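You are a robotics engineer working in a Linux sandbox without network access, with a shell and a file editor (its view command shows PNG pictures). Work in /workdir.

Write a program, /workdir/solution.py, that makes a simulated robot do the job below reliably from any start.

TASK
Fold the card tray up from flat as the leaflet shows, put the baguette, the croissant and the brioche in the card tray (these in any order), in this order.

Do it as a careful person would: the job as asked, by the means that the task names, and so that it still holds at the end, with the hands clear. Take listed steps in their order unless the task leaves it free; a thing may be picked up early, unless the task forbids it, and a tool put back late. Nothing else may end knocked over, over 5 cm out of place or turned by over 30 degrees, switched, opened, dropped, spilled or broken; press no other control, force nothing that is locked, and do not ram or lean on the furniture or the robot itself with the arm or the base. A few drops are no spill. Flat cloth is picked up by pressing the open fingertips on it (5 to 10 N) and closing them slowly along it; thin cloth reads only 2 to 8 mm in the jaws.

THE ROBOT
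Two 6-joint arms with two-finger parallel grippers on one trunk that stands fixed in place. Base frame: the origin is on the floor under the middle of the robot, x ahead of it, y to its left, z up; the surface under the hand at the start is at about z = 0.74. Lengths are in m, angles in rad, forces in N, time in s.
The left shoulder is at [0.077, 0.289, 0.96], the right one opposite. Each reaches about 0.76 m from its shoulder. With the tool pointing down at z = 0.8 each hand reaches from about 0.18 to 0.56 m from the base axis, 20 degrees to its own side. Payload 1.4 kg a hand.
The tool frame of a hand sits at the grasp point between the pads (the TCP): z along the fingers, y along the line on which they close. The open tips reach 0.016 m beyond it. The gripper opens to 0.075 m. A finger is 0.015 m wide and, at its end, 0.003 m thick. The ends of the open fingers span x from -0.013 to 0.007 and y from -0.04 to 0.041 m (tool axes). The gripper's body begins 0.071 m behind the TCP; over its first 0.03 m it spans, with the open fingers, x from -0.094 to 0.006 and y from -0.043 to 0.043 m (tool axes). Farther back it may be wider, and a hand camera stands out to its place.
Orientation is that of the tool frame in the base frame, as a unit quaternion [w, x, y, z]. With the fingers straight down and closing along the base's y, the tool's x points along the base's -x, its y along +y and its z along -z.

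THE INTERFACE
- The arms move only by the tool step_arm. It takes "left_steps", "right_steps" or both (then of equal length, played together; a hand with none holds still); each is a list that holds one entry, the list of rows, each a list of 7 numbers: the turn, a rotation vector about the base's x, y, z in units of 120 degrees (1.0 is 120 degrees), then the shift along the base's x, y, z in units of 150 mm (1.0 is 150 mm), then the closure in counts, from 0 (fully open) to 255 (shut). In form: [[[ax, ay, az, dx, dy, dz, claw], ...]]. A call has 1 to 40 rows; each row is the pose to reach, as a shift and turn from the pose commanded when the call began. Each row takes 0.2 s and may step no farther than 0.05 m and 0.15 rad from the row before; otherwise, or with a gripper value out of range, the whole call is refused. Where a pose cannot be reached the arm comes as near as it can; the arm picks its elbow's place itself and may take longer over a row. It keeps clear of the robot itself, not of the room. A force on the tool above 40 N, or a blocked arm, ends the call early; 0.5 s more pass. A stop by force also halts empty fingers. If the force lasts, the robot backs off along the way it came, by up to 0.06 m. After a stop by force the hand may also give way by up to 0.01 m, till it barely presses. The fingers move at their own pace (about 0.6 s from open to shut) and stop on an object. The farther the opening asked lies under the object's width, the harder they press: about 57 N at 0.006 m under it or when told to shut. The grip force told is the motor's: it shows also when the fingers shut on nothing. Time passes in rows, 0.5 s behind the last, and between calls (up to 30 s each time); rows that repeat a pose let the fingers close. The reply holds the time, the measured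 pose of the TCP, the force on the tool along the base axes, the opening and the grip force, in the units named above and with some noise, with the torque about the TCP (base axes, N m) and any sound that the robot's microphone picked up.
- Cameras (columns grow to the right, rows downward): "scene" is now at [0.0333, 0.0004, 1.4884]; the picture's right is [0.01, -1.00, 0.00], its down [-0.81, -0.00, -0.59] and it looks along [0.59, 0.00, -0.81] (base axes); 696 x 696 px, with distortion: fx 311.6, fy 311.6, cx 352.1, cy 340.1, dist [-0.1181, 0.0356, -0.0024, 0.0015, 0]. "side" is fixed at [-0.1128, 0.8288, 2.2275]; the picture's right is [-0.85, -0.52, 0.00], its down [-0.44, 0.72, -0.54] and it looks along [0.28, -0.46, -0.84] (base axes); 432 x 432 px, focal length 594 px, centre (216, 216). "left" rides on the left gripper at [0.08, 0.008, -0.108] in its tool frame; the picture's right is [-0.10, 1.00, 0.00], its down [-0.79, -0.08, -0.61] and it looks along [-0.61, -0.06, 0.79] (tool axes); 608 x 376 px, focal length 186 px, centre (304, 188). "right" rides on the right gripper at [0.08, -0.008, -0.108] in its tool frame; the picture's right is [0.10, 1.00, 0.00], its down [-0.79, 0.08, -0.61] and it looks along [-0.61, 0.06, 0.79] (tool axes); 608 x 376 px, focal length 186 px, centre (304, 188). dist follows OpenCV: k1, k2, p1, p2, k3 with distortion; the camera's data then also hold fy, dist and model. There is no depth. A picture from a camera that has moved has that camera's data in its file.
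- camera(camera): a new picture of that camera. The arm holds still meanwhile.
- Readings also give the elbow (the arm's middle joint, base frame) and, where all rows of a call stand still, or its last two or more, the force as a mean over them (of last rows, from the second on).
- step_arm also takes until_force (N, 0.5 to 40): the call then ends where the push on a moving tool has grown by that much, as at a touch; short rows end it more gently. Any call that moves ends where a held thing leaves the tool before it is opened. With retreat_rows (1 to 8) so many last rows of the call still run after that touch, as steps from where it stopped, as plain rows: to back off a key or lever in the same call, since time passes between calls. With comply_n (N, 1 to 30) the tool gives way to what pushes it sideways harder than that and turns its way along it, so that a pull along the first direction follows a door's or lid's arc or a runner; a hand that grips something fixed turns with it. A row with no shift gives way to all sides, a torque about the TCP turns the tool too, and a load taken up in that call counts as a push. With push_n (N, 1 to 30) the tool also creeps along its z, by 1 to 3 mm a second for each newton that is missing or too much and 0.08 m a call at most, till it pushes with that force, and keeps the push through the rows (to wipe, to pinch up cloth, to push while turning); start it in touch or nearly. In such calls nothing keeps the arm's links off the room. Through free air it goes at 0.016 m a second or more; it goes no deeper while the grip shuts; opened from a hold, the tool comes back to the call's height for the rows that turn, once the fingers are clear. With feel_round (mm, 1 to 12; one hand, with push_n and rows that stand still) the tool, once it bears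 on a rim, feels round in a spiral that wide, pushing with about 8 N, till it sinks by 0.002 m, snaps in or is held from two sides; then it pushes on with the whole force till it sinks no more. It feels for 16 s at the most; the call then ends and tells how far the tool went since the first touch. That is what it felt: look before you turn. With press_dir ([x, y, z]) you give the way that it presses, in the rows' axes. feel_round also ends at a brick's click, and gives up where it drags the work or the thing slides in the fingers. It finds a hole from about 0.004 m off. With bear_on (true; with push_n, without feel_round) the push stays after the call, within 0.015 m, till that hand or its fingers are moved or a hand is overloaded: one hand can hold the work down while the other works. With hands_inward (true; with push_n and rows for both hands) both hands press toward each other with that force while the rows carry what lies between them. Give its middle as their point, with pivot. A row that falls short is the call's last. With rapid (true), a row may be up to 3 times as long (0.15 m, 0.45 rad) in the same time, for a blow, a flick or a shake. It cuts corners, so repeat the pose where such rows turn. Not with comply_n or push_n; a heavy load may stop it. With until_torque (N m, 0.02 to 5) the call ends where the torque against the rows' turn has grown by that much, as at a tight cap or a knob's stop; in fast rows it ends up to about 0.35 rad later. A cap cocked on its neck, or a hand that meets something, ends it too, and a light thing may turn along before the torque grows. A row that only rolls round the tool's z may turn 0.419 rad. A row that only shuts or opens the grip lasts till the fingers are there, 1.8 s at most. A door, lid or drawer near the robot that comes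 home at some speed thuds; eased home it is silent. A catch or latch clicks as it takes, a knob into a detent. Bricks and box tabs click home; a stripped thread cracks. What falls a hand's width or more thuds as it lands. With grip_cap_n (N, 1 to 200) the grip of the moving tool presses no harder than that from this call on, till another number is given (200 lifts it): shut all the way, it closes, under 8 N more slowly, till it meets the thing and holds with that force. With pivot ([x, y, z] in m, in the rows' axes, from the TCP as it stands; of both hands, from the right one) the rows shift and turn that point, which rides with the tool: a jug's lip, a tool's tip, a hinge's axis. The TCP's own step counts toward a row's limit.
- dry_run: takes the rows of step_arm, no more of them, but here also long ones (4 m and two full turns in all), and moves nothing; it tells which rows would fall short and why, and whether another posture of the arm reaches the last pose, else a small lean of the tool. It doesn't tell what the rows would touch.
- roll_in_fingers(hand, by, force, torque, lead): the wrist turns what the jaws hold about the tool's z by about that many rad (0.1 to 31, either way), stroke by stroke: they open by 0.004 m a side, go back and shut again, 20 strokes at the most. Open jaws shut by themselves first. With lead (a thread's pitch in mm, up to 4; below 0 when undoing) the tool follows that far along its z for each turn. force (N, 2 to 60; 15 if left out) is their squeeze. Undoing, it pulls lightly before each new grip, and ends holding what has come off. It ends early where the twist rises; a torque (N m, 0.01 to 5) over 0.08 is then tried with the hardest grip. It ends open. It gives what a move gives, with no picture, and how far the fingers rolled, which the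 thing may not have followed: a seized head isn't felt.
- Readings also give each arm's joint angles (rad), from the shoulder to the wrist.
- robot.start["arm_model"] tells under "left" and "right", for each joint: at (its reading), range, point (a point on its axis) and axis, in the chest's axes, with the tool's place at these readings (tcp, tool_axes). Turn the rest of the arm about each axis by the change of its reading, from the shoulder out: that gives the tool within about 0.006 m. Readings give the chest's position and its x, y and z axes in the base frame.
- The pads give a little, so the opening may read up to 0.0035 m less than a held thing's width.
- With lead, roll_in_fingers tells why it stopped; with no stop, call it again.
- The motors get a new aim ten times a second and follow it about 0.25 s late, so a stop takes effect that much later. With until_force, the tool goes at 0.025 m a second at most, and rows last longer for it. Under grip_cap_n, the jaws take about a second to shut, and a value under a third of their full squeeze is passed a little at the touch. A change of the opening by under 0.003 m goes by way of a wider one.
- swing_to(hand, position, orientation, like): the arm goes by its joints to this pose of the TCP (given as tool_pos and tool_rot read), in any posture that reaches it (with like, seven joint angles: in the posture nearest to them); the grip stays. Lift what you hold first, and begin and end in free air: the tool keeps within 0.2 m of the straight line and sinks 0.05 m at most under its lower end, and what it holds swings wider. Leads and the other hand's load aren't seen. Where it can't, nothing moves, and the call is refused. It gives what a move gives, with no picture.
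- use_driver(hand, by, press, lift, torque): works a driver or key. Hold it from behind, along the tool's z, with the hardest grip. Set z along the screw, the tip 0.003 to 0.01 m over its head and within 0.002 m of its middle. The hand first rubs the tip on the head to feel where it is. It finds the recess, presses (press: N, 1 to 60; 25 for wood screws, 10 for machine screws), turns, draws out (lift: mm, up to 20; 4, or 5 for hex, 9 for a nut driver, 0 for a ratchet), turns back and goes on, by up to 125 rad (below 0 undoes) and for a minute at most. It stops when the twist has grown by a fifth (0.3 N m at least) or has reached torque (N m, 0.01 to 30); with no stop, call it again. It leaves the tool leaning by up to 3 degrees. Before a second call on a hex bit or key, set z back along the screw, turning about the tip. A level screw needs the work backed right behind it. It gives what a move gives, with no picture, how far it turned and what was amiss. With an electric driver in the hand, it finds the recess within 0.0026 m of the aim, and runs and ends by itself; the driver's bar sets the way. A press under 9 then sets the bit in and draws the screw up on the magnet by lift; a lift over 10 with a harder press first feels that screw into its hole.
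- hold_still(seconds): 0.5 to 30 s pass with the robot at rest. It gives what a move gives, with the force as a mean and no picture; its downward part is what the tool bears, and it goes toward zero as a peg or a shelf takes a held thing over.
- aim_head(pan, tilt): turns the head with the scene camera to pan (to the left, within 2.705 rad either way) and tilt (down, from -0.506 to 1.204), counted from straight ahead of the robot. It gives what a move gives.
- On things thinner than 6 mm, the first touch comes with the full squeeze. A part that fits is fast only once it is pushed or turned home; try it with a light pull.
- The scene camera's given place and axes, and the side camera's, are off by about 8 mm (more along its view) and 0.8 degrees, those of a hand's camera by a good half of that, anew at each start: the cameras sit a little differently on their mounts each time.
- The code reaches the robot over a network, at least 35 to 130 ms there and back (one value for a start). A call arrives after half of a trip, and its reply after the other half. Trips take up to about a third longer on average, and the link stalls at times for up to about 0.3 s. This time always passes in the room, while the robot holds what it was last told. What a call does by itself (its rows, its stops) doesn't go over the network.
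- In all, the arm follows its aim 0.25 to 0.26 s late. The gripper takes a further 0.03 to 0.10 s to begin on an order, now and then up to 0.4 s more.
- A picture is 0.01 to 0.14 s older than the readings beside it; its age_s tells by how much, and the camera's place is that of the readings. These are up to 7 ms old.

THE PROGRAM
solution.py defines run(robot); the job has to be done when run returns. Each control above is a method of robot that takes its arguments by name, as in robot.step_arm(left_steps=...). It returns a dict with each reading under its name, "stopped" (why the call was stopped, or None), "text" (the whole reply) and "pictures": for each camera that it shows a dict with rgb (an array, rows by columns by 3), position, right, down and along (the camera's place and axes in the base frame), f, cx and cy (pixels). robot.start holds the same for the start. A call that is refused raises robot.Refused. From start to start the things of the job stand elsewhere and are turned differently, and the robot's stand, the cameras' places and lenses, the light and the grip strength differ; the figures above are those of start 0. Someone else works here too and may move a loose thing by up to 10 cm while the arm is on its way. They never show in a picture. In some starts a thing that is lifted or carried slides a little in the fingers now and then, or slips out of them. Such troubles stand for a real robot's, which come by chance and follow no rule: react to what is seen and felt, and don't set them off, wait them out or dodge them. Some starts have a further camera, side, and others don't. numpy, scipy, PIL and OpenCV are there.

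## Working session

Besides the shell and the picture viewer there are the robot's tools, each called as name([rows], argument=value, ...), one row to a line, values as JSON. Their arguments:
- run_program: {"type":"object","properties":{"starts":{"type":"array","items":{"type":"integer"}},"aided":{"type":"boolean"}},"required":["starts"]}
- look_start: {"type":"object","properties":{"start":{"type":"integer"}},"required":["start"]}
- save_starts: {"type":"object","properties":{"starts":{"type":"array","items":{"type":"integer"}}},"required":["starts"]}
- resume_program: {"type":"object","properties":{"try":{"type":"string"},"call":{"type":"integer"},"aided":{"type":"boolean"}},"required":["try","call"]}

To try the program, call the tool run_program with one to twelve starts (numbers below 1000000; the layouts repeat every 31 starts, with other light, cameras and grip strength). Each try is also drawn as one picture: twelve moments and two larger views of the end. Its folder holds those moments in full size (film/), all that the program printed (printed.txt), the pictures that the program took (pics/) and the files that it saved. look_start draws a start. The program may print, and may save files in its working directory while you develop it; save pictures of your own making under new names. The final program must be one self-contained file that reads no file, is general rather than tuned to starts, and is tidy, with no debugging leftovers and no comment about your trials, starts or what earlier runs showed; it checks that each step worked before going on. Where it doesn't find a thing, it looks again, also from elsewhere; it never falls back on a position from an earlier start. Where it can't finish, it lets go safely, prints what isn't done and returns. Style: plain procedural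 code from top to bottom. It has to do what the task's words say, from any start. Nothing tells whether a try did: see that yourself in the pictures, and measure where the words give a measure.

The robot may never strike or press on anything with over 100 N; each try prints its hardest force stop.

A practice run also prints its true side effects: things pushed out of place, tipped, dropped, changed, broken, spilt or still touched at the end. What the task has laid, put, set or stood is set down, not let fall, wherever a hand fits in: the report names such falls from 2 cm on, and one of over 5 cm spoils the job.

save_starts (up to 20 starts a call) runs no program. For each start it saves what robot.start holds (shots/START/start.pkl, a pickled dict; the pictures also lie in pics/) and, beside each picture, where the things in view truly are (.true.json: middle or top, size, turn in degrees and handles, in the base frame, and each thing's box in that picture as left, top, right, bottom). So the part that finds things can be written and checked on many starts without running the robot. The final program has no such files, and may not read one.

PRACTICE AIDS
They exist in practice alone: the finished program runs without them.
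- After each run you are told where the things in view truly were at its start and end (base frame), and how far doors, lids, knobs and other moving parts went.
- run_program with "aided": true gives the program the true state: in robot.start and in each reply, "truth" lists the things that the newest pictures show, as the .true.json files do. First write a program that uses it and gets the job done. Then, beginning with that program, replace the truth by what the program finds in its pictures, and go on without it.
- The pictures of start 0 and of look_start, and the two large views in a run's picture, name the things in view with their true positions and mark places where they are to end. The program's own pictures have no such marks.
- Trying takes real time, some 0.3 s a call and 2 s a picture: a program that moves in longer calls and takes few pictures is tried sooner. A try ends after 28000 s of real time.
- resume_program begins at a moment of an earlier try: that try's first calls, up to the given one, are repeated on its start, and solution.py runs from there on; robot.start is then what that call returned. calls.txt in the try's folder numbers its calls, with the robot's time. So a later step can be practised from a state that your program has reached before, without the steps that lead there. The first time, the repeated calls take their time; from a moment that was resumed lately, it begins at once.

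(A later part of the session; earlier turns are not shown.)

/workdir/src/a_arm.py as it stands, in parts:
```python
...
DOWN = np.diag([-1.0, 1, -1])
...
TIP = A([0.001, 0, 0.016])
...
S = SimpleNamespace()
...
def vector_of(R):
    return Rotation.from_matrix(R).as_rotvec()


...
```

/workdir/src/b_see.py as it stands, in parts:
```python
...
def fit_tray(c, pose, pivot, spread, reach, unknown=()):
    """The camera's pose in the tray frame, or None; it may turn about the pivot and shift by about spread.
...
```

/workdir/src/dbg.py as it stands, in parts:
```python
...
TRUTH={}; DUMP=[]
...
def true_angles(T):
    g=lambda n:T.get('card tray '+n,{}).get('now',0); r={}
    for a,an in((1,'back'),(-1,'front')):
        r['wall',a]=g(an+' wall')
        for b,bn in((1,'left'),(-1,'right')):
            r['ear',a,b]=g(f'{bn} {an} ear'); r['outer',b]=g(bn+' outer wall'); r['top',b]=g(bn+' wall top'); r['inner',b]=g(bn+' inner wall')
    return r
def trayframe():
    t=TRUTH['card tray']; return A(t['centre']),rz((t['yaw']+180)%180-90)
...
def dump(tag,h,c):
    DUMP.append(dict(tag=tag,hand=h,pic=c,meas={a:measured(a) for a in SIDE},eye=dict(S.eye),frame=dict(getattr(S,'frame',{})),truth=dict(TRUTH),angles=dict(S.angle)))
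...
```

```bash
cd /workdir; cat src/c_fold.py src/m_a.py src/m_r.py
```

```text
# ---------------------------------------------------------------- holding and shifting the tray

def brushes(hand, p, R):
    """Whether the gripper's body would touch the table or a panel that stands up."""
    origin, T = S.frame[hand]
    v, u, z = ((p + HULL @ R.T - origin) @ T).T
    hit = z < 0.012
    for k in (1, -1):
        if ('wall', k) in S.standing:
            hit |= (abs(k * v - 0.092) < 0.02) & (abs(u) < 0.2) & (z < 0.055)
        if ('ears', k) in S.standing:
            hit |= (abs(k * u - 0.108) < 0.018) & (abs(v) < 0.1) & (z < 0.055)
    return hit.any()


def holds(hand, places, push):
    """Options for pressing the tray down at one of the places (cost, place)."""
    options = []
    for (cost, place), lean, pitch in product(places, (15, 25, 35, 45, 53), (0, 15, 30)):
        place, R = A([*place, 0.001]), pointing(hand, lean, pitch)
        p, axes, _, force = on_tray(hand, place, R, push=push)
        joints = inverse(hand, p, axes)[0]
        share = min(1, STRAIN / np.linalg.norm(forward(hand, joints + wind_up(hand, joints, force))[0] - p))
        options.append((cost + abs(lean - 30) / 100 + pitch / 60 + 3 * (1 - share), (place, R, share * A(push)),
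                        [target(p, axes, push=share * force), on_tray(hand, place + 0.055 * UP, R)]))
    return options


def hold(hand, place, R, push):
    travel(hand, [on_tray(hand, place + [-0.02, SIDE[hand] * 0.04, 0.11], R, 255)])
    go(hand, [on_tray(hand, place + [-0.005, SIDE[hand] * 0.005, 0.06], R)])
    locate(hand)
    go(hand, [on_tray(hand, place + 0.008 * UP, R, 255)])
    go(hand, [on_tray(hand, place, R, push=-2 * UP)], least=3)
    go(hand, [on_tray(hand, place, R, push=push[2] * UP)])
    go(hand, [target(measured(hand)[0], S.goal[hand][1], None, S.frame[hand][1] @ push)], gain=0)
    log('hold', where(hand), S.last[hand + '_wrist_force'])


def lift_off(hands):
    """Takes the push off the tips where they stand, then raises them."""
    for hand in hands:
        S.goal[hand] = measured(hand)[0], S.goal[hand][1]
    play({h: [target(*S.goal[h], push=-3 * UP), target(S.goal[h][0] + 0.012 * UP, S.goal[h][1])] for h in hands}, least=3)
    play({h: [target(S.goal[h][0] + 0.05 * UP, S.goal[h][1])] for h in hands})


def aside(hand):
    (p, R), origin, side = S.goal[hand], S.frame[hand][0], SIDE[hand]
    y = side * max(side * origin[1] + 0.22, 0.06)
    if side * (p[1] - y) < -0.01:
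        travel(hand, [target([*p[:2], max(p[2], 0.87)], R), target([min(origin[0], 0.36), y, 0.88], R)])
    elif p[2] < 0.86:
        travel(hand, [target([*p[:2], 0.88], R)])


def drag(way, turn):
    """Slides the tray over the table under the fingertips."""
    def options(hand, places):
        (origin, T), found = S.frame[hand], []
        for (cost, place), lean, pitch in product(places, (15, 30, 45), (10, 25, 40)):
            place, R = A([*place, 0.001]), pointing(hand, lean, pitch)
            tips = origin + T @ place + 0.08 * UP, origin + T @ place, origin + way + rz(turn) @ T @ place + 0.06 * UP
            found.append((cost + (lean + pitch) / 60, (place, T.T @ R), [target(tip - R @ TIP, R) for tip in tips]))
        return found

    def places(side):
        across = (0.14, 0.18) if S.angle['outer', side] < 3 else (0.06,)
        return [(-v * 5 + u, (v, side * u)) for u in across for v in (0, -0.05)]

    try:
        grips = dict(zip(('right', 'left'), plan('left', options('right', places(-1)), options('left', places(1)))))
    except Trouble:
        alone = [option for option in options('left', [(0, (0, 0))]) if shapes('left', option[2]) is not None]
        if not alone:
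            raise
        grips, turn = {'left': min(alone, key=lambda option: option[0])[1]}, 0
        aside('right')
    for hand, (place, R) in grips.items():
        aside(hand)
    for hand, (place, R) in grips.items():
        travel(hand, [on_tray(hand, place + 0.11 * UP, R, 255), on_tray(hand, place + 0.08 * UP, R)])
        locate(hand)
    play({hand: [on_tray(hand, place + 0.008 * UP, R, 255)] for hand, (place, R) in grips.items()})
    play({hand: [on_tray(hand, place, R, push=-6 * UP)] for hand, (place, R) in grips.items()}, ramp=1)
    paths, tips = {hand: [] for hand in grips}, {hand: tip_on_tray(hand) for hand in grips}
    for hand in grips:
        origin, T = S.frame[hand]
        for t in np.linspace(0, 1, 4 + int(np.linalg.norm(way) / 0.008 + abs(turn) / 3)):
            S.frame[hand] = origin + t * way, rz(t * turn) @ T
            move = way + (rz(turn * (t + 0.5)) - rz(turn * (t - 0.5))) @ T @ tips[hand]
            pull = S.frame[hand][1].T @ move * 4.5 / max(np.linalg.norm(move), 0.004)
            paths[hand].append(on_tray(hand, tips[hand], T.T @ rz(-t * turn) @ T @ grips[hand][1], push=pull - 6 * UP))
    play(paths, ramp=1.5)
    lift_off(grips)
    survey()


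def room_to_board(middle, yaw):
    """The gap between the bread board and the tray, were that to lie so."""
    board = np.float32(S.board[0] + turned(BOARD, S.board[1]))
    tray = np.float32(middle + turned(footprint(), yaw))
    return min(-cv2.pointPolygonTest(one, corner.tolist(), True) for one, other in ((board, tray), (tray, board)) for corner in other)


def shift(x, slack, room):
    """Lays the tray square at this distance, as near to the middle as leaves room to the board."""
    for _ in range(4):
        middle, yaw = S.tray[0][:2], yaw_of(S.tray[1])
        passing = min(0.008, room_to_board(middle, yaw))
        goal = next((goal for y in np.arange(0.11 + 1.5 * max(0.36 - x, 0), 0.5, 0.005) for goal in [A([x, y])] if room_to_board(goal, 0) > room
                     and all(room_to_board(middle + t * (goal - middle), (1 - t) * yaw) >= passing for t in (0.25, 0.5, 0.75))),
                    A([x, middle[1]]))
        log('shift', goal, goal - middle, -yaw); ang()
        if abs(x - middle[0]) < slack and -0.008 < middle[1] - goal[1] < 0.02 and abs(yaw) < 3:
            return
        drag(np.r_[goal - middle, 0], -yaw)


def first_look():
    """Sets the head camera right by what the left hand sees from close by."""
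    travel('left', [on_tray('left', A([0, 0, z]), S.tray[1].T @ pointing('left', 15, 10), 0) for z in (0.13, 0.07)])
    locate('left')
    S.bias = (S.frame['left'][0] - S.tray[0]) * [1, 1, 0]
    S.frame['right'] = S.tray = S.tray[0] + S.bias, S.tray[1]
    S.edge, S.board = S.edge + S.bias[0], (S.board[0] + S.bias[:2], S.board[1])
    log('bias', S.bias, S.edge)


# ---------------------------------------------------------------- folding

def stroke(hand, axis, side, crease, sideways, R):
    """Helpers for working at a crease, in terms of the way out from it and the height."""
    out = np.eye(3)[axis] * side
    base = out * crease + np.eye(3)[1 - axis] * sideways
    inward = -np.sign(out @ R[:, 1])

    def aim(d, z, push_out=0, push_up=0, width=0, axes=R):
        return on_tray(hand, base + d * out + z * UP, axes, claw_for(width), push_out * out + push_up * UP,
                       TIP + [0, inward * (width / 2 + 0.0025), 0])

    def tip():
        place = tip_on_tray(hand, TIP + [0, inward * (max(opening(hand), 0) / 2 + 0.0025), 0]) - base
        return A([place @ out, place[2]])

    def correct(d, z):
        origin, T = S.frame[hand]
        S.frame[hand] = origin + T @ (d * out + z * UP), T

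    def st(tag): F=felt(hand); log('  ',tag,np.round(tip()*1000,1),A([F@out,F[2]]).round(1),round(opening(hand)*1000,1),angs())
    S.st=st
    return aim, tip, correct


def feel_table(hand, aim, tip, correct, d):
    go(hand, [aim(d, 0.006), aim(d, -0.001, 0, -4)], least=3, ramp=0.8)
    S.st('down')
    correct(0, tip()[1] + 0.001)


def meet_edge(hand, aim, tip, correct, edge, press):
    """Brings the tip sideways against a panel's edge at (d, z); whether it met the edge there."""
    d, z = edge
    go(hand, [aim(d + 0.016, z + 0.006)], least=3)
    go(hand, [aim(d + 0.011, z + 0.002, 0, -press / 2), aim(d + 0.005, z, -press / 2, -press), aim(d, z, -2.5 - press / 2, -press)], ramp=0.6, least=2)
    S.st('meet')
    go(hand, [aim(d, z, -6 - press / 2, -press)], ramp=1.2)
    S.st('push')
    return -0.008 < tip()[0] - d < 0.008


def raise_wall(a, aim, tip, correct):
    """Pushes a long wall's edge toward its crease, so that friction holds it, and carries it up past upright."""
    def edge(angle, push_out, push_up):
        return aim(*(HEIGHT * polar(angle) - [0, below]), push_out, push_up)

    def carry(angle, extra):
        push = np.interp(angle, [25, 35, 55], [11.5, 10.5, 8])
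        return edge(angle, -push, extra + max((7.5 - push * polar(angle)[1]) / polar(angle)[0], -1))

    def lift():
        go('left', [edge(start + angle, *push) for angle, *push in rise if start + angle < 40])
        extra, last = 0, 0
        for _ in range(9):
            S.st('up')
            d, z = tip() + [0, below]
            angle = bearing(d, z)
            if np.hypot(d, z) < HEIGHT - 0.012 or angle > 100 and last < 35:
                return False
            if angle > 60:
                return True
            extra, last = extra + (angle < last + 5), angle
            go('left', [carry(angle + 6, extra), carry(angle + 12, extra)])

    start = S.angle['wall', a] if S.angle['wall', a] > 12 else 0
    below = 0.001 if a > 0 and not start else 0.009
    rise = (1, -7.5, 0), (3, -9, 2), (7, -10.5, 3.5), (13, -11.5, 4.5), (20, -11.5, 4.5), (27, -11.5, 4.5)
    where_edge = HEIGHT * polar(start) - [0, below - 0.001]
    if below < 0.005:
        feel_table('left', aim, tip, correct, HEIGHT + 0.012)
        if meet_edge('left', aim, tip, correct, where_edge, 1):
            go('left', [edge(*step) for step in rise + ((30, -11.5, 4.5), (20, -8, 2), (10, -3, 0))] + [aim(HEIGHT + 0.012, 0.008)], ramp=6)
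            S.st('ratchet')
    for attempt in range(4):
        if meet_edge('left', aim, tip, correct, where_edge, 1 + attempt * (below < 0.005)):
            correct(0.7 * (tip()[0] - where_edge[0] - 0.2 * below), 0)
            if lift():
                break
        go('left', [aim(tip()[0], 0.06), aim(HEIGHT + 0.016, 0.06)])
    else:
        raise Trouble('a long wall does not come up')
    go('left', [edge(75, -6.5, 0), edge(88, -6, -1)])
    for k in range(3):
        S.st('stand')
        if tip()[0] < -0.011:
            break
        go('left', [aim(-0.006 * (k + 1), 0.042 - below - 0.002 * k, -6, -1)])
    d, z = tip()
    S.goal['left'] = measured('left')[0], S.goal['left'][1]
    go('left', [aim(d + 0.008, z, -2.5, 0), aim(0.03, 0.05), aim(0.03, 0.065), aim(0.05, 0.06)])
    S.angle['wall', a] = 55


def crease_wall(a, aim, tip):
    """Presses a leaning long wall far over and holds it there, so that it springs back to upright."""
    def face(angle, push, radius):
        return aim(*(radius * polar(angle) + 0.001 * polar(angle - 90)), *(push * polar(angle + 90)))

    go('left', [aim(0.05, 0.025)])
    go('left', [aim(0.033, 0.025), aim(0.022, 0.028, -1.5), aim(0.01, 0.033, -3), aim(0, 0.035, -4.3)], ramp=1.5)
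    push, radius, last = 4.5, 0.034, 0
    for _ in range(14):
        S.st(round(push))
        angle = bearing(*tip())
        radius = np.clip(radius + 0.7 * (0.034 - np.hypot(*tip())), 0.024, 0.05)
        push, last = push + 2.5 * (angle < last + 6), angle
        if push > 15 or angle > 150:
            break
        go('left', [face(min(angle + 14, 148), push, radius)], ramp=1.5, least=2)
    keep(S.robot.hold_still(seconds=6))
    S.st('held')
    go('left', [face(*step, 0.032) for step in ((140, 4), (130, 2.5), (115, 1.5), (90, 0))] + [aim(0.018, 0.03), aim(0.018, 0.08)])
    S.angle['wall', a] = 85


def fold_wall(a):
    S.standing.add(('wall', a))
    work = []
    for lean, pitch, u in product((10, 20, 25), (0, 10), (0.09, 0.07, 0.05, 0.03, 0.01)):
        R = pointing('left', lean, pitch, 90)
        aim = stroke('left', 0, a, WALL, u, R)[0]
        work.append((u * 10 + abs(lean - 20) / 100 + pitch / 20, (u, R), [aim(*step) for step in (
            (0.055, 0.05), (0.06, 0), (0.04, 0.01, -11, 4), (0, 0.033, -7, 0), (-0.023, 0.023, -5, -5), (-0.025, 0.015, -6, -9))]))
    places = [(-u * 10 + v * 5, (-a * v, u)) for u in (0.01, -0.01, -0.03, -0.05) for v in (0.015, 0.035)]
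    grip, (u, R) = plan('left', holds('right', places, (a * 5, 0, -19)), work)
    aside('left')
    hold('right', *grip)
    aim, tip, correct = stroke('left', 0, a, WALL, u, R)
    travel('left', [on_tray('left', A([a * 0.09, 0.18, 0.09]), R, 255)])
    locate('left')
    travel('left', [aim(0.05, 0.075)])
    if S.angle['wall', a] < 45:
        raise_wall(a, aim, tip, correct)
    crease_wall(a, aim, tip)
    aside('left')
    lift_off(['right'])
    locate('right', [('wall', a)] + [('ear', a, b) for b in (1, -1)]); ang()


def fold_ears(hand):
    """Sweeps the two ears at one end far round, so that they spring back to lie along the end.

    The first push is low and far out, or the wall would tip in and jam the ear on the flap.
    """
    b = SIDE[hand]

    def sweep(a, angle, poses, z=None, push=0):
        (c, s), done = polar(angle), np.interp(angle, [35, 125], [0, 1])
        radius, z = 0.07 - 0.012 * done, z or np.interp(angle, [-5, 40], [0.008, 0.018])
        return on_tray(hand, A([a * (WALL + 0.003 - radius * s), b * (EAR + radius * c), z]),
                       pointing(hand, *(poses[0] + done * (poses[1] - poses[0]))), 255, push * A([-a * c, -b * s, 0]))

    def options(a):
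        last = [(lean / 30 + pitch / 30 + yaw / 100, (lean, pitch, yaw)) for lean, pitch, yaw in product((0, 10, 20), (0, 10, 20), (0, 45))]
        pairs = [(cost, A([pose, pose])) for cost, pose in last] if a > 0 else [
            (cost + (15 - pitch) / 10, A([(0, pitch, 90), pose])) for cost, pose in last for pitch in (15, 8, 0)]
        return [(cost, poses, [sweep(a, angle, poses, z) for angle, z in ((-42, 0.08), (-42, 0), (35, 0), (80, 0), (155, 0))]) for cost, poses in pairs]

    sides = [a for a in (1, -1) if S.angle['ear', a, b] < 70]
    grip, *chosen = plan(hand, holds(OTHER[hand], [(abs(u - 0.03) * 8, (0, -b * u)) for u in (0, 0.03, 0.06)], (0, 0, -9)), *map(options, sides))
    log(chosen)
    aside(hand)
    hold(OTHER[hand], *grip)
    for a, poses in zip(sides, chosen):
        travel(hand, [on_tray(hand, A([a * 0.04, b * 0.17, 0.09]), pointing(hand, *poses[1]), 255)])
        locate(hand)
        go(hand, [sweep(a, -42, poses, 0.08), sweep(a, -42, poses)])
        log('   ear', where(hand), angs())
        go(hand, [sweep(a, angle, poses, push=0.5) for angle in range(-30, 31, 15)])
        log('   ear', where(hand), angs())
        go(hand, [sweep(a, angle, poses, push=0.5) for angle in range(45, 156, 11)])
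        log('   ear', where(hand), angs())
        go(hand, [sweep(a, angle, poses[[1, 1]]) for angle in (135, 110, 85, 65)] + [sweep(a, 65, poses[[1, 1]], 0.08)])
        S.angle['ear', a, b] = 85
    S.standing.add(('ears', b))
    aside(hand)
    lift_off([OTHER[hand]])
    locate(OTHER[hand]); ang()


def follow(hand, aim, tip, path, push, axes):
    """Takes the tip through the steps (d, z, opening in mm), pushing the harder the farther it stays behind."""
    for d, z, width in A(path) / 1000:
        go(hand, [aim(d, z, *push, width, axes)], least=2)
        S.st((round(d * 1000), round(z * 1000)))
        push = np.clip(push + ([d, z] - tip()) * [100, 200], -4.5, 4.5)


def kink_flap(hand, aim, tip, correct):
    """Pushes the flap's edge toward its creases till the inner wall buckles up, and lets it go again."""
    feel_table(hand, aim, tip, correct, FLAP + 0.012)
    for attempt in range(6):
        meet_edge(hand, aim, tip, correct, (FLAP, -0.001), 3 + attempt % 3)
        go(hand, [aim(*step) for step in ((FLAP, -0.001, -9, -2), (FLAP, 0.001, -9, 0), (0.091, 0.005, -9, 1), (0.089, 0.012, -9.5, 2),
                                          (0.086, 0.02, -9, 1), (0.081, 0.028, -8, 0), (0.072, 0.036, -6, -1), (0.064, 0.04, -4, -1))], ramp=4)
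        S.st('rise')
        held = tip()[0] > 0.052
        go(hand, [aim(tip()[0], 0.055), aim(FLAP + 0.018, 0.055), aim(FLAP + 0.018, 0.008)])
        S.st('free')
        if held:
            return
    raise Trouble('an end does not come up')


def fold_end(hand):
    b = SIDE[hand]
    work = []
    for pitch, v in product((0, 10, 20, 30), (0.005,)):
        aim = stroke(hand, 1, b, END, v, pointing(hand, 0, pitch))[0]
        work.append((pitch / 40, pitch, [aim(0.11, 0.05), aim(0, 0.06, -3, 0, 0.03, pointing(hand, 15, pitch)),
                     aim(-0.033, 0.04, 0, -5, 0.055, pointing(hand, 15, pitch)), aim(-0.009, 0.01, 0, 0, 0.005)]))
    grip, pitch = plan(hand, holds(OTHER[hand], [(abs(u - 0.02) * 8, (0, -b * u)) for u in (0, 0.02, 0.04, 0.06)], (0, b * 4, -18)), work)
    aim, tip, correct = stroke(hand, 1, b, END, 0.005, pointing(hand, 0, pitch))
    leaned = pointing(hand, 15, pitch)
    aside(hand)
    hold(OTHER[hand], *grip)
    travel(hand, [aim(0.1, 0.11), aim(0.1, 0.05)])
    locate(hand)
    st = S.st
    if S.angle['outer', b] < 20:
        kink_flap(hand, aim, tip, correct)
    go(hand, [aim(FLAP + 0.01, 0.003, axes=leaned)])
    follow(hand,aim,tip,[(89,2,0),(83,10,0),(76,22,0),(66,36,0),(50,49,0),(32,59,8),(11,62,20),(-7,58,32),(-20,51,44),(-26,42,55),(-29,31,55),(-27,23,55)],(-2,0),leaned)
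    dump('flap',hand,picture(hand))
    for w,lean in ((0.046,12),(0.038,8),(0.031,4),(0.025,0),(0.025,0),(0.025,0)):
        if w<0.026 and opening(hand)<0.027 and tip()[1]<0.011: break
        go(hand,[aim(min(-w+0.002,-0.024) if w<0.035 else -0.03,max(tip()[1]-0.008,0.007),1,-4.5,w,pointing(hand,lean,pitch))],least=3); st(w)
    for k in range(4):
        q=aim(-0.0095,0.008,0,-3,0.009); go(hand,[(q[0],q[1],255,q[3])],least=5); st('shut'); dump('flap',hand,picture(hand))
        if opening(hand)<0.008: break
        w=opening(hand)+0.008
        go(hand,[aim(-w+0.001,0.006,0,-6,w)],least=4); st('down')
    p,R=measured(hand); R=S.goal[hand][1]
    go(hand,[target(p,R,255,-4*UP)],least=4,grip_cap_n=8); st('eased')
    go(hand,[target(p-0.003*UP,R,255,-14*UP)],least=4); st('pressed')
    go(hand,[target(p-0.003*UP,R,255,-20*UP)],least=4,grip_cap_n=4); st('pressed'); dump('flap',hand,picture(hand))
    go(hand,[target(p,R,255,-3*UP)],least=3); st('eased')
    go(hand,[target(p,R,claw_for(0.025))],least=3,grip_cap_n=200); st('open')
    go(hand,[target(q[0]+0.07*UP,q[1])]); st('up'); aside(hand); lift_off([OTHER[hand]]); dump('locate',OTHER[hand],picture(OTHER[hand]))
    S.angle.update({(name, b): 90 for name in ('outer', 'top', 'inner')}); ang()


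def begin(robot):
    S.robot, S.standing, S.bias, S.head_turned = robot, set(), np.zeros(3), False
    S.aim, S.goal, S.push, S.wound, S.claw, S.eye = {}, {}, {}, {}, {}, {}
    S.angle = {crease[0]: 0 for _, creases in PANELS.values() for crease in creases}
    keep(robot.start)
    for hand in SIDE:
        settle(hand, *measured(hand))
        S.claw[hand] = claw_for(opening(hand))


def run(robot):
    try: main(robot)
    except Trouble as e: print('TROUBLE',e); log('TROUBLE',e)
    finally: flush()
def main(robot):
    begin(robot)
    for hand in SIDE: swing(hand, A([0.2, SIDE[hand] * 0.5, 0.92]), rz(SIDE[hand] * 30) @ DOWN)
    survey(); first_look()
    shift(max(S.edge+0.113,0.325),0.006,0.015)
    fold_wall(-1); survey(); shift(np.clip(0.40,S.edge+0.05,S.edge+0.15),0.02,0.035); fold_wall(1); fold_ears('left'); fold_ears('right'); survey(); fold_end('right'); fold_end('left'); survey()
def main(robot):
    resume(robot)
    fold_end('right'); S.angle=true_angles(TRUTH); fold_end('left')
```

View /workdir/start0/pics/000_scene.png

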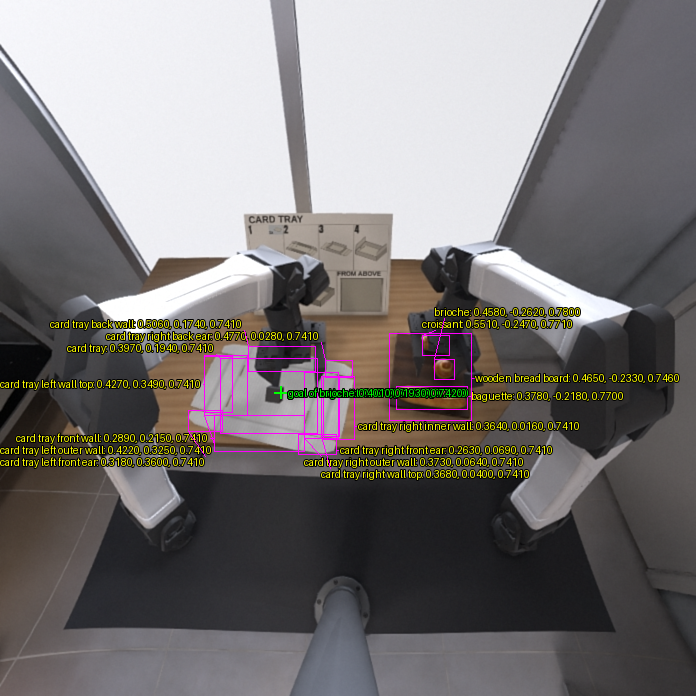

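```bash
cd /workdir; cat dev/fake.py dev/show.py dev/ov.py last.sh mk.sh; ls runs | tail; cat runs/054*/log.txt | cut -c1-170 | tail -100
```

```text
# dry run of the motion code against a perfect arm: catches slips of the pen and planning failures
import sys,pickle; exec(open('/workdir/solution.py').read())
class Fake:
    Refused=Exception
    def __init__(s,k): s.start=pickle.load(open(f'/workdir/shots/{k}/start.pkl','rb')); s.n=0; s.t=0
    def reply(s):
        r=dict(stopped=None,text=''); s.n+=1
        for h in SIDE:
            p,R=S.goal[h]; x,y,z,w=Rotation.from_matrix(R).as_quat(); r.update({h+'_tool_pos':p,h+'_tool_rot':[w,x,y,z],h+'_opening':0.075*(1-S.claw[h]/255),h+'_wrist_force':[0,0,0]})
        return r
    def step_arm(s,**k): s.t+=0.5+0.2*len([v for n,v in k.items() if 'steps' in n][0][0]); return s.reply()
    def swing_to(s,**k): return s.reply()
    def hold_still(s,**k): return s.reply()
    def aim_head(s,**k): return s.reply()
    def camera(s,camera): return dict(pictures={camera:dict(s.start['pictures'][camera])})
def locate(h,u=()): pass
def calibrate(h): S.eye[h]=0
def flush(): pass
def dump(*a): pass
_s=survey
def survey():
    if not hasattr(S,'frame'): _s()
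    else: S.tray=S.frame['left']; S.frame['right']=S.tray
    for h in SIDE: park(h)
if __name__=='__main__':
    def log(*a):
        if a[0] in('plan','shift'): L.append(a)
    for k in list(map(int,sys.argv[1:])) or range(31):
        L=[]; S.__dict__.clear(); f=Fake(k); print(k,end=' '); run(f); print('edge %.2f'%S.edge,np.round(S.tray[0][:2],2),[float(a[1]) for a in L if a[0]=='plan'],f.n,round(f.t))
import sys,pickle,glob,cv2,numpy as np
run=glob.glob(f'/workdir/runs/{sys.argv[1]}*')[0]; D=pickle.load(open(run+'/dump.pkl','rb'))
ims=[]
for i in map(int,sys.argv[2:]):
    d=D[i]; im=d['pic']['rgb'][...,::-1].copy()
    if im.shape[0]>400: im=cv2.resize(im[250:438,150:454],None,fx=2,fy=2,interpolation=cv2.INTER_CUBIC)
    cv2.putText(im,f"{i} {d['tag']} {d['hand']}",(3,14),0,.5,(0,0,255),1); ims.append(im)
if len(ims)%2: ims.append(ims[0]*0)
cv2.imwrite('/workdir/v/a.png',np.vstack([np.hstack(ims[i:i+2]) for i in range(0,len(ims),2)]))
import sys,pickle,glob; sys.path.insert(0,'/workdir')
exec(open('/workdir/solution.py').read())
run=glob.glob(f'/workdir/runs/{sys.argv[1]}*')[0]; D=pickle.load(open(run+'/dump.pkl','rb'))
if len(sys.argv)==2:
    for i,d in enumerate(D): print(i,d['tag'],d['hand'],d['meas'][d['hand']][0] if d['hand'] else '')
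    sys.exit()
ims=[]
for i in map(int,sys.argv[2:]):
    d=D[i]; h=d['hand']; c=d['pic']; im=c['rgb'][...,::-1].copy(); p,R=d['meas'][h]; Rh,th=d['eye'][h]; o,T=D[i+1]['frame'][h]
    RT=(Rh@R.T@T,T.T@(p+R@th-o)); P,N,_=samples({('wall',1),('wall',-1)})
    for q in project(c,P,RT): cv2.circle(im,(int(q[0]),int(q[1])),1,(0,0,255),-1)
    cv2.putText(im,f'{i} {h}',(3,14),0,.5,(0,0,255),1); ims.append(im)
if len(ims)%2: ims.append(ims[0]*0)
cv2.imwrite('/workdir/v/a.png',np.vstack([np.hstack(ims[i:i+2]) for i in range(0,len(ims),2)]))
#!/bin/sh
ls -d /workdir/runs/* | tail -${1:-1}
#!/bin/sh
cd /workdir; cat "$@" > solution.py; python3 -m py_compile solution.py
045_start8
046_start1
047_start1
048_start1
049_start1
050_start1
051_start1
052_start1
053_start1
054_start1
    #3 resumed tray [0.389, 0.106, 0.741] -91.0 tilt 0 F=84 B=72 RFe=80 RBe=85 LFe=88 LBe=90 Li=1
plan -0.21 [0.    0.04  0.001] [-25.   0.   0.] [0]
calib left [-0.0021  0.0004  0.0004]
   fit 246 273 0.005 [-0.  -2.3 -2.4] [-0.2 -0.4  0.3] [ 1. -4. -2. -0. -6.  1.]
  locate left [0.3883 0.1067 0.7405] [0.  2.2 1.4] {}
hold [-3.1 39.9  1.5] [-0.4, 3.3, 16.8]
calib right [-0.001   0.0012  0.0016]
   fit 145 166 0.006 [ 2.2 -4.1  0.4] [-6.2  2.  -3.3] [ 4.  0. -4. -2.  0.  0.]
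  locate right [0.392  0.1014 0.7362] [-2.2  4.2 -1.4] {}
   down [105.9  -2.8] [ 0.2 -4.7] 0.0 F=84 B=72 RFe=80 RBe=85 LFe=88 LBe=90
   meet [87.8  0.3] [-3.2 -3.2] 0.0 
   push [88.   0.3] [-5.7 -3.8] 0.0 
   rise [38.8 44.5] [ 0.2 -1.3] 0.0 
   free [112.2   7.5] [-0.1 -1.9] 0.0 
   meet [91.4  0.1] [-4.4 -4.4] 0.0 
   push [88.   0.2] [-6.3 -4.2] 0.0 
   rise [64.4 44.4] [-4.1 -2.4] 0.0 Ro=2 Rt=42 Ri=22
   free [111.8   7.1] [ 0.1 -1.3] 0.0 Ro=0 Rt=17 Ri=6
   (89, 2) [84.2  5.6] [-0.7 -0.9] 0.0 
   (83, 10) [82.5  9.7] [-0.8 -0.7] 0.0 
   (76, 22) [79.6 17.1] [-1.2  0.3] 0.0 Rt=24 Ri=10
   (66, 36) [69.3 33.8] [-1.6  0.4] 0.0 Ro=6 Rt=33 Ri=14
   (50, 49) [50.2 48.2] [-1.4  0.5] 0.0 Ro=13 Rt=48 Ri=20
   (32, 59) [31.6 63. ] [-1.5 -0.5] 7.8 Ro=32 Rt=52 Ri=18
   (11, 62) [10.  67.2] [-1.6 -1.8] 19.7 F=82 RFe=81 Ro=46 Rt=59
   (-7, 58) [-8.9 61.4] [-1.8 -2.6] 31.6 RFe=84 RBe=91 Ro=57 Rt=73
   (-20, 51) [-22.9  55. ] [-2.2 -3.4] 43.7 B=79 RFe=87 RBe=102 Ro=67 Rt=81
   (-26, 42) [-30.2  46.4] [-1.6 -4.8] 54.7 F=86 B=86 RFe=88 RBe=104 Ro=72 Rt=90
   (-29, 31) [-31.1  45. ] [-2.8 -9. ] 54.7 RFe=93 Rt=88 Ri=21
   (-27, 23) [-31.6  43. ] [ -1.8 -11.2] 54.7 B=87 RFe=95 RBe=106 Ro=74 Rt=84 Ri=26
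   0.046 [-31.7  44.1] [ 0.5 -8.9] 45.9 Ri=28
   0.038 [-31.9  44.1] [ 0.6 -8.1] 38.8 B=88 RFe=97 RBe=107 Ro=76 Rt=80 Ri=32
   0.031 [-27.  43.] [ 0.3 -7.9] 31.6 F=88 B=91 RFe=89 RBe=109 Ro=80 Rt=77 Ri=38
   0.025 [-26.3  43.4] [ 0.9 -8. ] 27.5 Ro=86 Rt=35 Ri=82
   0.025 [-26.2  43.4] [ 1.  -8.1] 27.5 
   0.025 [-26.6  43.3] [ 0.4 -8. ] 27.5 Ri=83
   shut [-21.6  42.5] [ -0.7 -16.5] 20.1 RBe=106 Ro=90 Rt=-10 Ri=127
   down [-24.    6.6] [-0.7 -5.6] 27.7 B=85 RBe=90 Rt=48 Ri=112
   shut [-7.4  7.2] [ 0.  -2.9] 5.4 Rt=54 Ri=125
   eased [-8.   6.8] [ 0.3 -2.7] 6.1 
   pressed [-7.2  6.4] [ -0.4 -15.4] 6.1 Rt=56 Ri=124
   pressed [-7.2  6.6] [ -1.8 -19.2] 6.1 
   eased [-8.8  7.1] [ 0.5 -0.6] 6.1 
   open [-15.9   6.9] [-0.3 -0.3] 25.3 Rt=51 Ri=118
   up [-16.6  73.8] [-0.1  2.7] 25.2 B=77 RFe=86 RBe=85 Ro=52 Rt=19 Ri=72
    #69  tray [0.389, 0.105, 0.741] -90.0 tilt 0 F=88 B=77 RFe=86 RBe=85 LFe=88 LBe=89 Ro=52 Rt=19 Ri=72
plan -0.21 [ 0.    -0.04   0.001] [25.  0.  0.] [0]
   fit 235 241 0.001 [0.3 2.8 0.6] [ 6.3 -0.2 -3.9] [ 4. -6.  0. -1.  0.  0.]
  locate right [0.3899 0.1014 0.7381] [-2.6  1.4 -1.9] {}
hold [ -1.5 -44.   -0. ] [2.7, -2.0, 18.6]
   fit 156 194 0.007 [-0.5 -0.5 -0. ] [-4.9  0.7 -1.2] [ 2. -6. -0. -1.  3.  0.]
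  locate left [0.3927 0.1066 0.7397] [0.5 2.8 1.5] {}
   down [104.1  -1.9] [ 0.4 -5. ] 0.0 Ro=47 Rt=21 Ri=79
   meet [101.9  -1.1] [-6.6 -4.4] 0.0 
   push [88.  -0.5] [-7.2 -2.4] 0.0 
   rise [64.3 40.8] [-4.5  1. ] 0.0 Lt=40 Li=23
   free [112.2   8.2] [ 0.1 -2.3] 0.0 Lt=16 Li=6
   (89, 2) [83.2  3.2] [-1.2  0.1] 0.0 
   (83, 10) [80.7  8.9] [-1.   1.2] 0.0 Lt=20 Li=9
   (76, 22) [75.6 19.2] [-1.1  2.5] 0.0 Lo=4 Lt=25 Li=12
   (66, 36) [65.3 34.1] [-1.1  2.6] 0.0 Lo=11 Lt=32 Li=15
   (50, 49) [50.2 47.1] [-1.2  2.9] 0.0 Lo=20 Lt=38 Li=19
   (32, 59) [33.  59.1] [-1.5  2.6] 7.8 Lo=35 Lt=42
   (11, 62) [12.6 62.9] [-2.1  0.7] 19.7 Lo=48 Lt=53 Li=20
   (-7, 58) [-8.7 63.6] [-2.6 -4. ] 31.6 Lo=68
   (-20, 51) [-23.1  56.6] [-1.6 -5.2] 43.7 LBe=94 Lo=79 Lt=63
   (-26, 42) [-29.   45.1] [-0.9 -5. ] 54.7 LBe=97 Lo=82 Lt=82
   (-29, 31) [-30.5  37.8] [-1.5 -8.3] 54.7 RBe=87 Lo=85 Lt=90 Li=23
   (-27, 23) [-29.2  23.5] [ 0.4 -5. ] 54.9 LBe=91 Lo=89 Lt=102 Li=34
   0.046 [-29.7  12.7] [ 0.9 -5.3] 46.1 Li=47
   0.038 [-28.9   6.3] [ 1. -4.] 38.1 LBe=90 Li=52
   0.031 [-27.1   3.5] [ 1.  -3.4] 31.3 Li=55
   0.025 [-24.8   2.5] [ 1.6 -2. ] 25.3 Li=57
   shut [-6.1  2.9] [ 0.4 -0.2] 5.4 RBe=85 LFe=90 Lo=90 Lt=71 Li=110
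   eased [-6.7  2.2] [-0.2 -5.9] 6.1 Lt=73 Li=107
   pressed [-6.4  2.2] [ -0.9 -16.7] 6.1 Lt=76 Li=104
   pressed [-6.4  1.8] [ -0.1 -22.5] 6.1 
   eased [-6.5  2.7] [-0.1 -0. ] 6.1 
   open [-15.7   2.4] [-0.2 -0.2] 25.2 Lt=78 Li=101
   up [-16.7  75.2] [-0.3  3.4] 25.2 
    #116  tray [0.389, 0.107, 0.741] -91.0 tilt 0 F=87 B=85 RFe=86 RBe=85 LFe=90 LBe=90 Ro=47 Rt=19 Ri=72 Lo=89 Lt=79 Li=100
```

```bash
cd /workdir; for r in runs/045*; do echo == $r; grep -n "stand\|held\|^   [0-9]* \[\|TROUB\|#" $r/log.txt | cut -c1-150 | tail -32; done | head -120; cat dev/v4.py
```

```text
== runs/045_start1
90:   12 [-22.7  20.8] [-9.2 -4. ] 0.0 
91:   14 [-25.   19.3] [-10.8  -4.9] 0.0 
92:   held [-25.1  19.2] [-11.   -4.4] 0.0 
95:    #127  tray [0.387, 0.11, 0.741] -89.0 tilt 0 F=87 B=76 RFe=-10 LFe=-10
108:    #148  tray [0.403, 0.102, 0.741] -94.0 tilt 0 F=87 B=73 RFe=-9 LFe=1 LBe=86 Ro=1
118:    #165  tray [0.402, 0.102, 0.741] -94.0 tilt 0 F=87 B=74 RFe=-9 RBe=81 LFe=1 LBe=86 Ro=1
121:    #168  tray [0.402, 0.102, 0.741] -94.0 tilt 0 F=87 B=74 RFe=-9 RBe=81 LFe=1 LBe=86 Ro=1
130:   18 [82.5 29.7] [-5.8  3.1] 0.0 Ro=9 Rt=11 Ri=10
131:   50 [53.3 68.4] [-2.6  0. ] 0.0 Ro=29 Rt=31 Ri=14
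132:   75 [17.7 80.5] [-1.2 -1.5] 0.0 F=85 RFe=-11 Ro=46 Rt=51 Ri=13
133:   88 [ 0.3 81.8] [-1.  -1.5] 0.0 F=83 Ro=58 Rt=55
134:   95 [-7.5 75. ] [-2.   1.4] 0.0 RBe=86 Ro=71 Ri=10
135:   105 [-28.   74.2] [-1.9  1.5] 0.0 F=79 RBe=101 Ro=90 Rt=47 Ri=8
136:   125 [-34.1  71.7] [-2.6 -3.4] 0.0 B=76 RBe=105 Ro=94
137:   145 [-45.6  64.8] [1.2 0.1] 29.9 RBe=113 Rt=58 Ri=10
138:   170 [-25.8  46.5] [-0.3 -0.5] 55.1 RBe=81 Ro=49 Rt=29 Ri=1
139:   185 [-21.5  20.1] [-0.5 -1.8] 50.0 
140:   200 [-10.9  11.6] [ 0.4 -2.4] 45.1 Ro=44
148:    #208  tray [0.402, 0.101, 0.741] -94.0 tilt 0 F=79 B=74 RFe=-10 RBe=83 LFe=1 LBe=86 Ro=49 Rt=28 Ri=1
157:   18 [82.3 29.3] [-5.5  2.6] 0.0 Lo=2 Lt=21 Li=15
158:   50 [42.8 63.1] [0.  3.2] 0.0 Lo=0 Lt=7 Li=-1
159:   75 [12.3 69.9] [0.2 1.5] 0.0 
160:   88 [-4.5 74.4] [-0.1  0.5] 0.0 
161:   95 [-14.9  73.9] [-0.1  2.8] 0.0 
162:   105 [-32.9  75.9] [-0.5  1.1] 0.0 
163:   125 [-37.9  69.8] [-1.1 -2.4] 0.0 
164:   145 [-35.7  57.2] [-0.2 -0.5] 29.9 
165:   170 [-33.3  42.1] [-0.  -0.2] 55.1 
166:   185 [-32.6  29.5] [-0.2 -1.8] 50.0 
167:   200 [-16.4  15.5] [-0.3 -1.6] 45.1 
175:    #249  tray [0.402, 0.102, 0.741] -94.0 tilt 0 F=79 B=73 RFe=-10 RBe=81 LFe=1 LBe=86 Ro=49 Rt=28 Ri=1 Lt=7 Li=-1
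178:    #252  tray [0.402, 0.102, 0.741] -94.0 tilt 0 F=79 B=73 RFe=-10 RBe=81 LFe=1 LBe=86 Ro=49 Rt=28 Ri=1 Lt=7 Li=-1
== runs/045_start20
3:    #3  tray [0.389, 0.123, 0.741] -83.0 tilt 0 
9:    #10  tray [0.389, 0.123, 0.741] -83.0 tilt 0 
18:    #28  tray [0.329, 0.159, 0.741] -90.0 tilt 0 
20:    #28  tray [0.329, 0.159, 0.741] -90.0 tilt 0 
28:TROUBLE a pose is out of reach
== runs/045_start8
3:    #3  tray [0.503, 0.098, 0.741] -88.0 tilt 0 
9:    #10  tray [0.503, 0.098, 0.741] -88.0 tilt 0 
18:    #28  tray [0.414, 0.109, 0.741] -89.0 tilt 0 
20:    #28  tray [0.414, 0.109, 0.741] -89.0 tilt 0 
29:TROUBLE stopped in row 6 (left hand): the arm was blocked (hand on something outside); the commanded pose is now the measured one
import sys,pickle,glob
for f in ('a_arm','dbg','b_see'): exec(open(f'/workdir/src/{f}.py').read())
for r in sys.argv[1:]:
  run=glob.glob(f'/workdir/runs/{r}*')[0]; D=pickle.load(open(run+'/dump.pkl','rb')); rows=[]
  for i,d in enumerate(D[:-1]):
    h=d['hand']
    if d['tag']!='locate' or h not in D[i+1]['frame'] or D[i+1]['frame'][h][0] is d['frame'][h][0]: continue
    TRUTH.update(d['truth']); p,R=d['meas'][h]; o0,T0=trayframe(); Rh,th=d['eye'][h]; o,T=d['frame'][h]
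    S.angle=true_angles(d['truth'])
    v=fit_tray(d['pic'],(Rh@R.T@T0,T0.T@(p+R@th-o0)),T0.T@(p-o0),[.04]*3+[.01]*3,40)
    if v is None: continue
    tip=v[1]+v[0].T@Rh@(TIP-th); T=(Rh@R.T).T@v[0]
    rows.append((h,i,(p+R@TIP).round(3),((o0+T0@tip-p-R@TIP)*1000).round(1),np.degrees(vector_of(T@T0.T)).round(1),o0[:2],round(yaw_of(T0)),np.degrees(vector_of(R@DOWN)).round()))
  for x in sorted(rows,key=lambda x:x[:2]): print(*x)
```

```bash
cd /workdir; cat > dev/v5.py <<'E'
# sequential locates with a remembered tilt; tip error against the truth for several priors
import sys,pickle,glob
for f in ('a_arm','dbg','b_see'): exec(open(f'/workdir/src/{f}.py').read())
Q={}
for r in sys.argv[1:]:
  run=glob.glob(f'/workdir/runs/{r}*')[0]; D=pickle.load(open(run+'/dump.pkl','rb')); rows=[]; Q={}
  for i,d in enumerate(D[:-1]):
    h=d['hand']
    if d['tag']!='locate' or h not in D[i+1]['frame'] or D[i+1]['frame'][h][0] is d['frame'][h][0]: continue
    TRUTH.update(d['truth']); p,R=d['meas'][h]; o0,T0=trayframe(); Rh,th=d['eye'][h]
    S.angle=true_angles(d['truth']); S.angle={k:(round(v/90)*90 if k[0]!='wall' else (0 if v<5 else 83)) for k,v in S.angle.items()}
    out=[]
    for sp in ([.04]*3+[.01]*3,[.008]*3+[.005]*3,[.003]*3+[.003]*3):
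      if h not in Q: sp=[.04]*3+[.01]*3
      Rt=T0.T@Q.get(h,np.eye(3)).T@R; tip=T0.T@(p+R@TIP-o0)
      v=fit_tray(d['pic'],(Rh@Rt.T,tip+Rt@(th-TIP)),tip,sp,40)
      if v is None: out+=['none']; continue
      tr=v[0].T@Rh; tp=v[1]+tr@(TIP-th); q=R@(T0@tr).T
      out+=[((o0+T0@tp-p-R@TIP)*1000).round(0),np.degrees(vector_of(q)).round(1),'|']
    Q.setdefault(h,q)
    rows.append((h[0],i,np.degrees(vector_of(R@DOWN)).round(),*out))
  for x in sorted(rows,key=lambda x:x[:2]): print(*x)
E
python3 dev/v5.py 045_start1 045_start8 045_start20 2>&1 | cut -c1-190
```

```text
l 1 [-14.  -9.  -1.] [-1. -0.  0.] [-0.3  1.6  2.1] | [-1. -0.  0.] [-0.3  1.6  2.1] | [-1. -0.  0.] [-0.3  1.6  2.1] |
l 3 [-15.  -8.  -1.] [-0.  1.  1.] [-0.1  2.1  1.9] | [-0.  1.  1.] [-0.1  2.1  1.9] | [-0.  1.  2.] [-0.1  2.   1.9] |
l 6 [-20. -19. -87.] [ 2. -0.  1.] [0.3 3.2 1.3] | [ 2. -0.  2.] [0.3 3.1 1.3] | [3. 1. 3.] [0.4 2.7 1.4] |
l 10 [-15.  -8.  -1.] [-1.  2.  2.] [-0.3  2.7  1.6] | [-1.  2.  2.] [-0.3  2.7  1.6] | [-1.  2.  2.] [-0.3  2.6  1.6] |
l 13 [-15.  -9.  -1.] [2. 2. 0.] [-0.1  1.5  1.3] | [2. 2. 0.] [-0.1  1.5  1.3] | [2. 2. 0.] [-0.1  1.5  1.4] |
l 16 [-19. -20. -87.] [-0.  0. -2.] [2.2 3.1 1.3] | [1. 1. 3.] [0.4 2.5 1.5] | [ 2. -0.  1.] [-0.1  1.9  1.4] |
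l 19 [0. 2. 1.] [0. 1. 0.] [0.5 1.5 1.2] | [0. 1. 0.] [0.4 1.5 1.3] | [-0.  1.  1.] [0.4 1.5 1.3] |
l 20 [1. 2. 2.] [-5. -1.  0.] [0.5 1.5 2.1] | [-5. -1.  0.] [0.5 1.6 2.1] | [-5. -2.  1.] [0.4 1.6 2.1] |
l 22 [-24.   1.   3.] [-0.  1. -0.] [-0.1  2.6  1.4] | [0. 1. 0.] [-0.1  2.5  1.4] | [0. 1. 0.] [-0.2  2.2  1.4] |
l 24 [-25.   3.  -2.] [-0.  1. -1.] [-0.3  1.6  1.1] | [-0.  1. -1.] [-0.3  1.6  1.1] | [-0.  1. -1.] [-0.3  1.6  1.2] |
l 26 [-25.   1.  -5.] [1. 1. 0.] [-0.2  2.1  1.3] | [1. 1. 0.] [-0.2  1.9  1.3] | [2. 1. 0.] [-0.2  1.7  1.4] |
l 34 [-0.  4. -3.] [0. 1. 1.] [0.2 2.2 1.1] | [1. 1. 1.] [0.2 2.1 1.2] | [1. 1. 1.] [0.1 1.9 1.4] |
r 2 [ 15. -10.   1.] [-2.  1.  3.] [-2.3  2.  -1.7] | [-2.  1.  3.] [-2.3  2.  -1.7] | [-2.  1.  3.] [-2.3  2.  -1.7] |
r 5 [45.  1.  1.] [-3. -3.  5.] [-2.4  2.9 -1.9] | [-2. -3.  5.] [-2.4  2.8 -1.9] | [-2. -3.  5.] [-2.4  2.7 -1.9] |
r 7 [43.  2. -1.] [-3. -3.  4.] [-2.2  2.5 -1.8] | [-3. -3.  4.] [-2.2  2.5 -1.8] | [ 1. -3.  2.] [-2.5  2.2 -1.8] |
r 9 [14. -9.  2.] [-6.  3.  3.] [-2.3  2.3 -1.9] | [-6.  3.  3.] [-2.3  2.3 -1.9] | [-6.  3.  3.] [-2.3  2.3 -1.9] |
r 12 [14. -9.  1.] [2. 1. 1.] [-2.4  1.6 -2.2] | [2. 1. 1.] [-2.4  1.6 -2.2] | [2. 1. 1.] [-2.4  1.7 -2.2] |
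r 15 [45.  0. -0.] [ 0. -3.  3.] [-2.7  2.6 -2.4] | [-11.  -3.   4.] [-2.3  4.  -2.1] | [-2. -3.  5.] [-2.3  2.4 -1.9] |
r 17 [43.  2. -3.] [-12.  -2.   4.] [-2.1  2.6 -2.2] | [-12.  -2.   4.] [-2.1  2.5 -2.2] | [-12.  -2.   4.] [-2.1  2.3 -2.2] |
r 18 [23.  2. -1.] [-2. -0.  1.] [-2.5  1.8 -1.7] | [-2. -0.  1.] [-2.5  1.8 -1.7] | [-2. -0.  1.] [-2.5  1.8 -1.7] |
r 21 [22.  2. -1.] [-2. -1. -0.] [-2.5  1.7 -2.1] | [-2. -1. -0.] [-2.5  2.  -2. ] | [-2. -1. -0.] [-2.5  2.  -2. ] |
r 23 [ -3. -19.  -5.] [-1.  2. -0.] [-2.2  0.5 -2. ] | [-3.  3.  0.] [-2.1  1.3 -1.9] | [-4.  3.  0.] [-2.1  1.8 -1.8] |
r 27 [ 0.  2. -5.] [ 1.  2. -0.] [-3.2  1.5 -1.6] | [1. 2. 0.] [-3.1  1.5 -1.6] | [1. 3. 0.] [-2.8  1.7 -1.6] |
r 33 [22.  0. -5.] [ 2. 30. 11.] [ 3.2  0.6 -2.6] | [-2. -0.  4.] [-2.1  1.9 -2. ] | [-2. -0.  3.] [-2.2  2.  -2. ] |
l 1 [-15. -10.  -1.] [-1.  2. -1.] [ 0.7 -1.6 -3.5] | [-1.  2. -1.] [ 0.7 -1.6 -3.5] | [-1.  2. -1.] [ 0.7 -1.6 -3.5] |
l 3 [-15.  -9.  -2.] [ 2. -0.  2.] [ 1.5 -0.9 -3.7] | [ 2. -0.  2.] [ 1.5 -0.9 -3.7] | [ 2. -0.  2.] [ 1.5 -1.  -3.7] |
r 2 [ 15. -10.   1.] [ 0. -6. -2.] [-0.3 -0.9  0.4] | [ 0. -6. -2.] [-0.3 -0.9  0.4] | [ 0. -6. -2.] [-0.3 -0.9  0.4] |
r 5 [25.  0.  1.] [ 3. -7. -2.] [ 0.  -0.8  0.1] | [ 3. -7. -2.] [ 0.  -0.8  0.1] | [ 3. -7. -2.] [ 0.  -0.8  0.1] |
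l 1 [-14.  -9.  -1.] [-1.  1.  0.] [0.3 0.8 3.7] | [-1.  1.  0.] [0.3 0.8 3.7] | [-1.  1.  0.] [0.3 0.8 3.7] |
l 3 [-15.  -8.  -3.] [ 2. -0.  0.] [0.7 1.7 3.4] | [ 3. -0.  1.] [0.7 1.6 3.4] | [ 3. -0.  1.] [0.6 1.6 3.4] |
r 2 [ 15. -10.   1.] [-2.  0.  1.] [-1.2  0.   5.4] | [-2.  0.  1.] [-1.2  0.   5.4] | [-2.  0.  1.] [-1.2  0.   5.4] |
r 5 [25.  0.  0.] [-0.  0.  0.] [-0.1 -1.1  5.3] | [-0.  0. -0.] [-0.1 -1.1  5.3] | [-1.  0. -0.] [-0.2 -0.9  5.3] |
```

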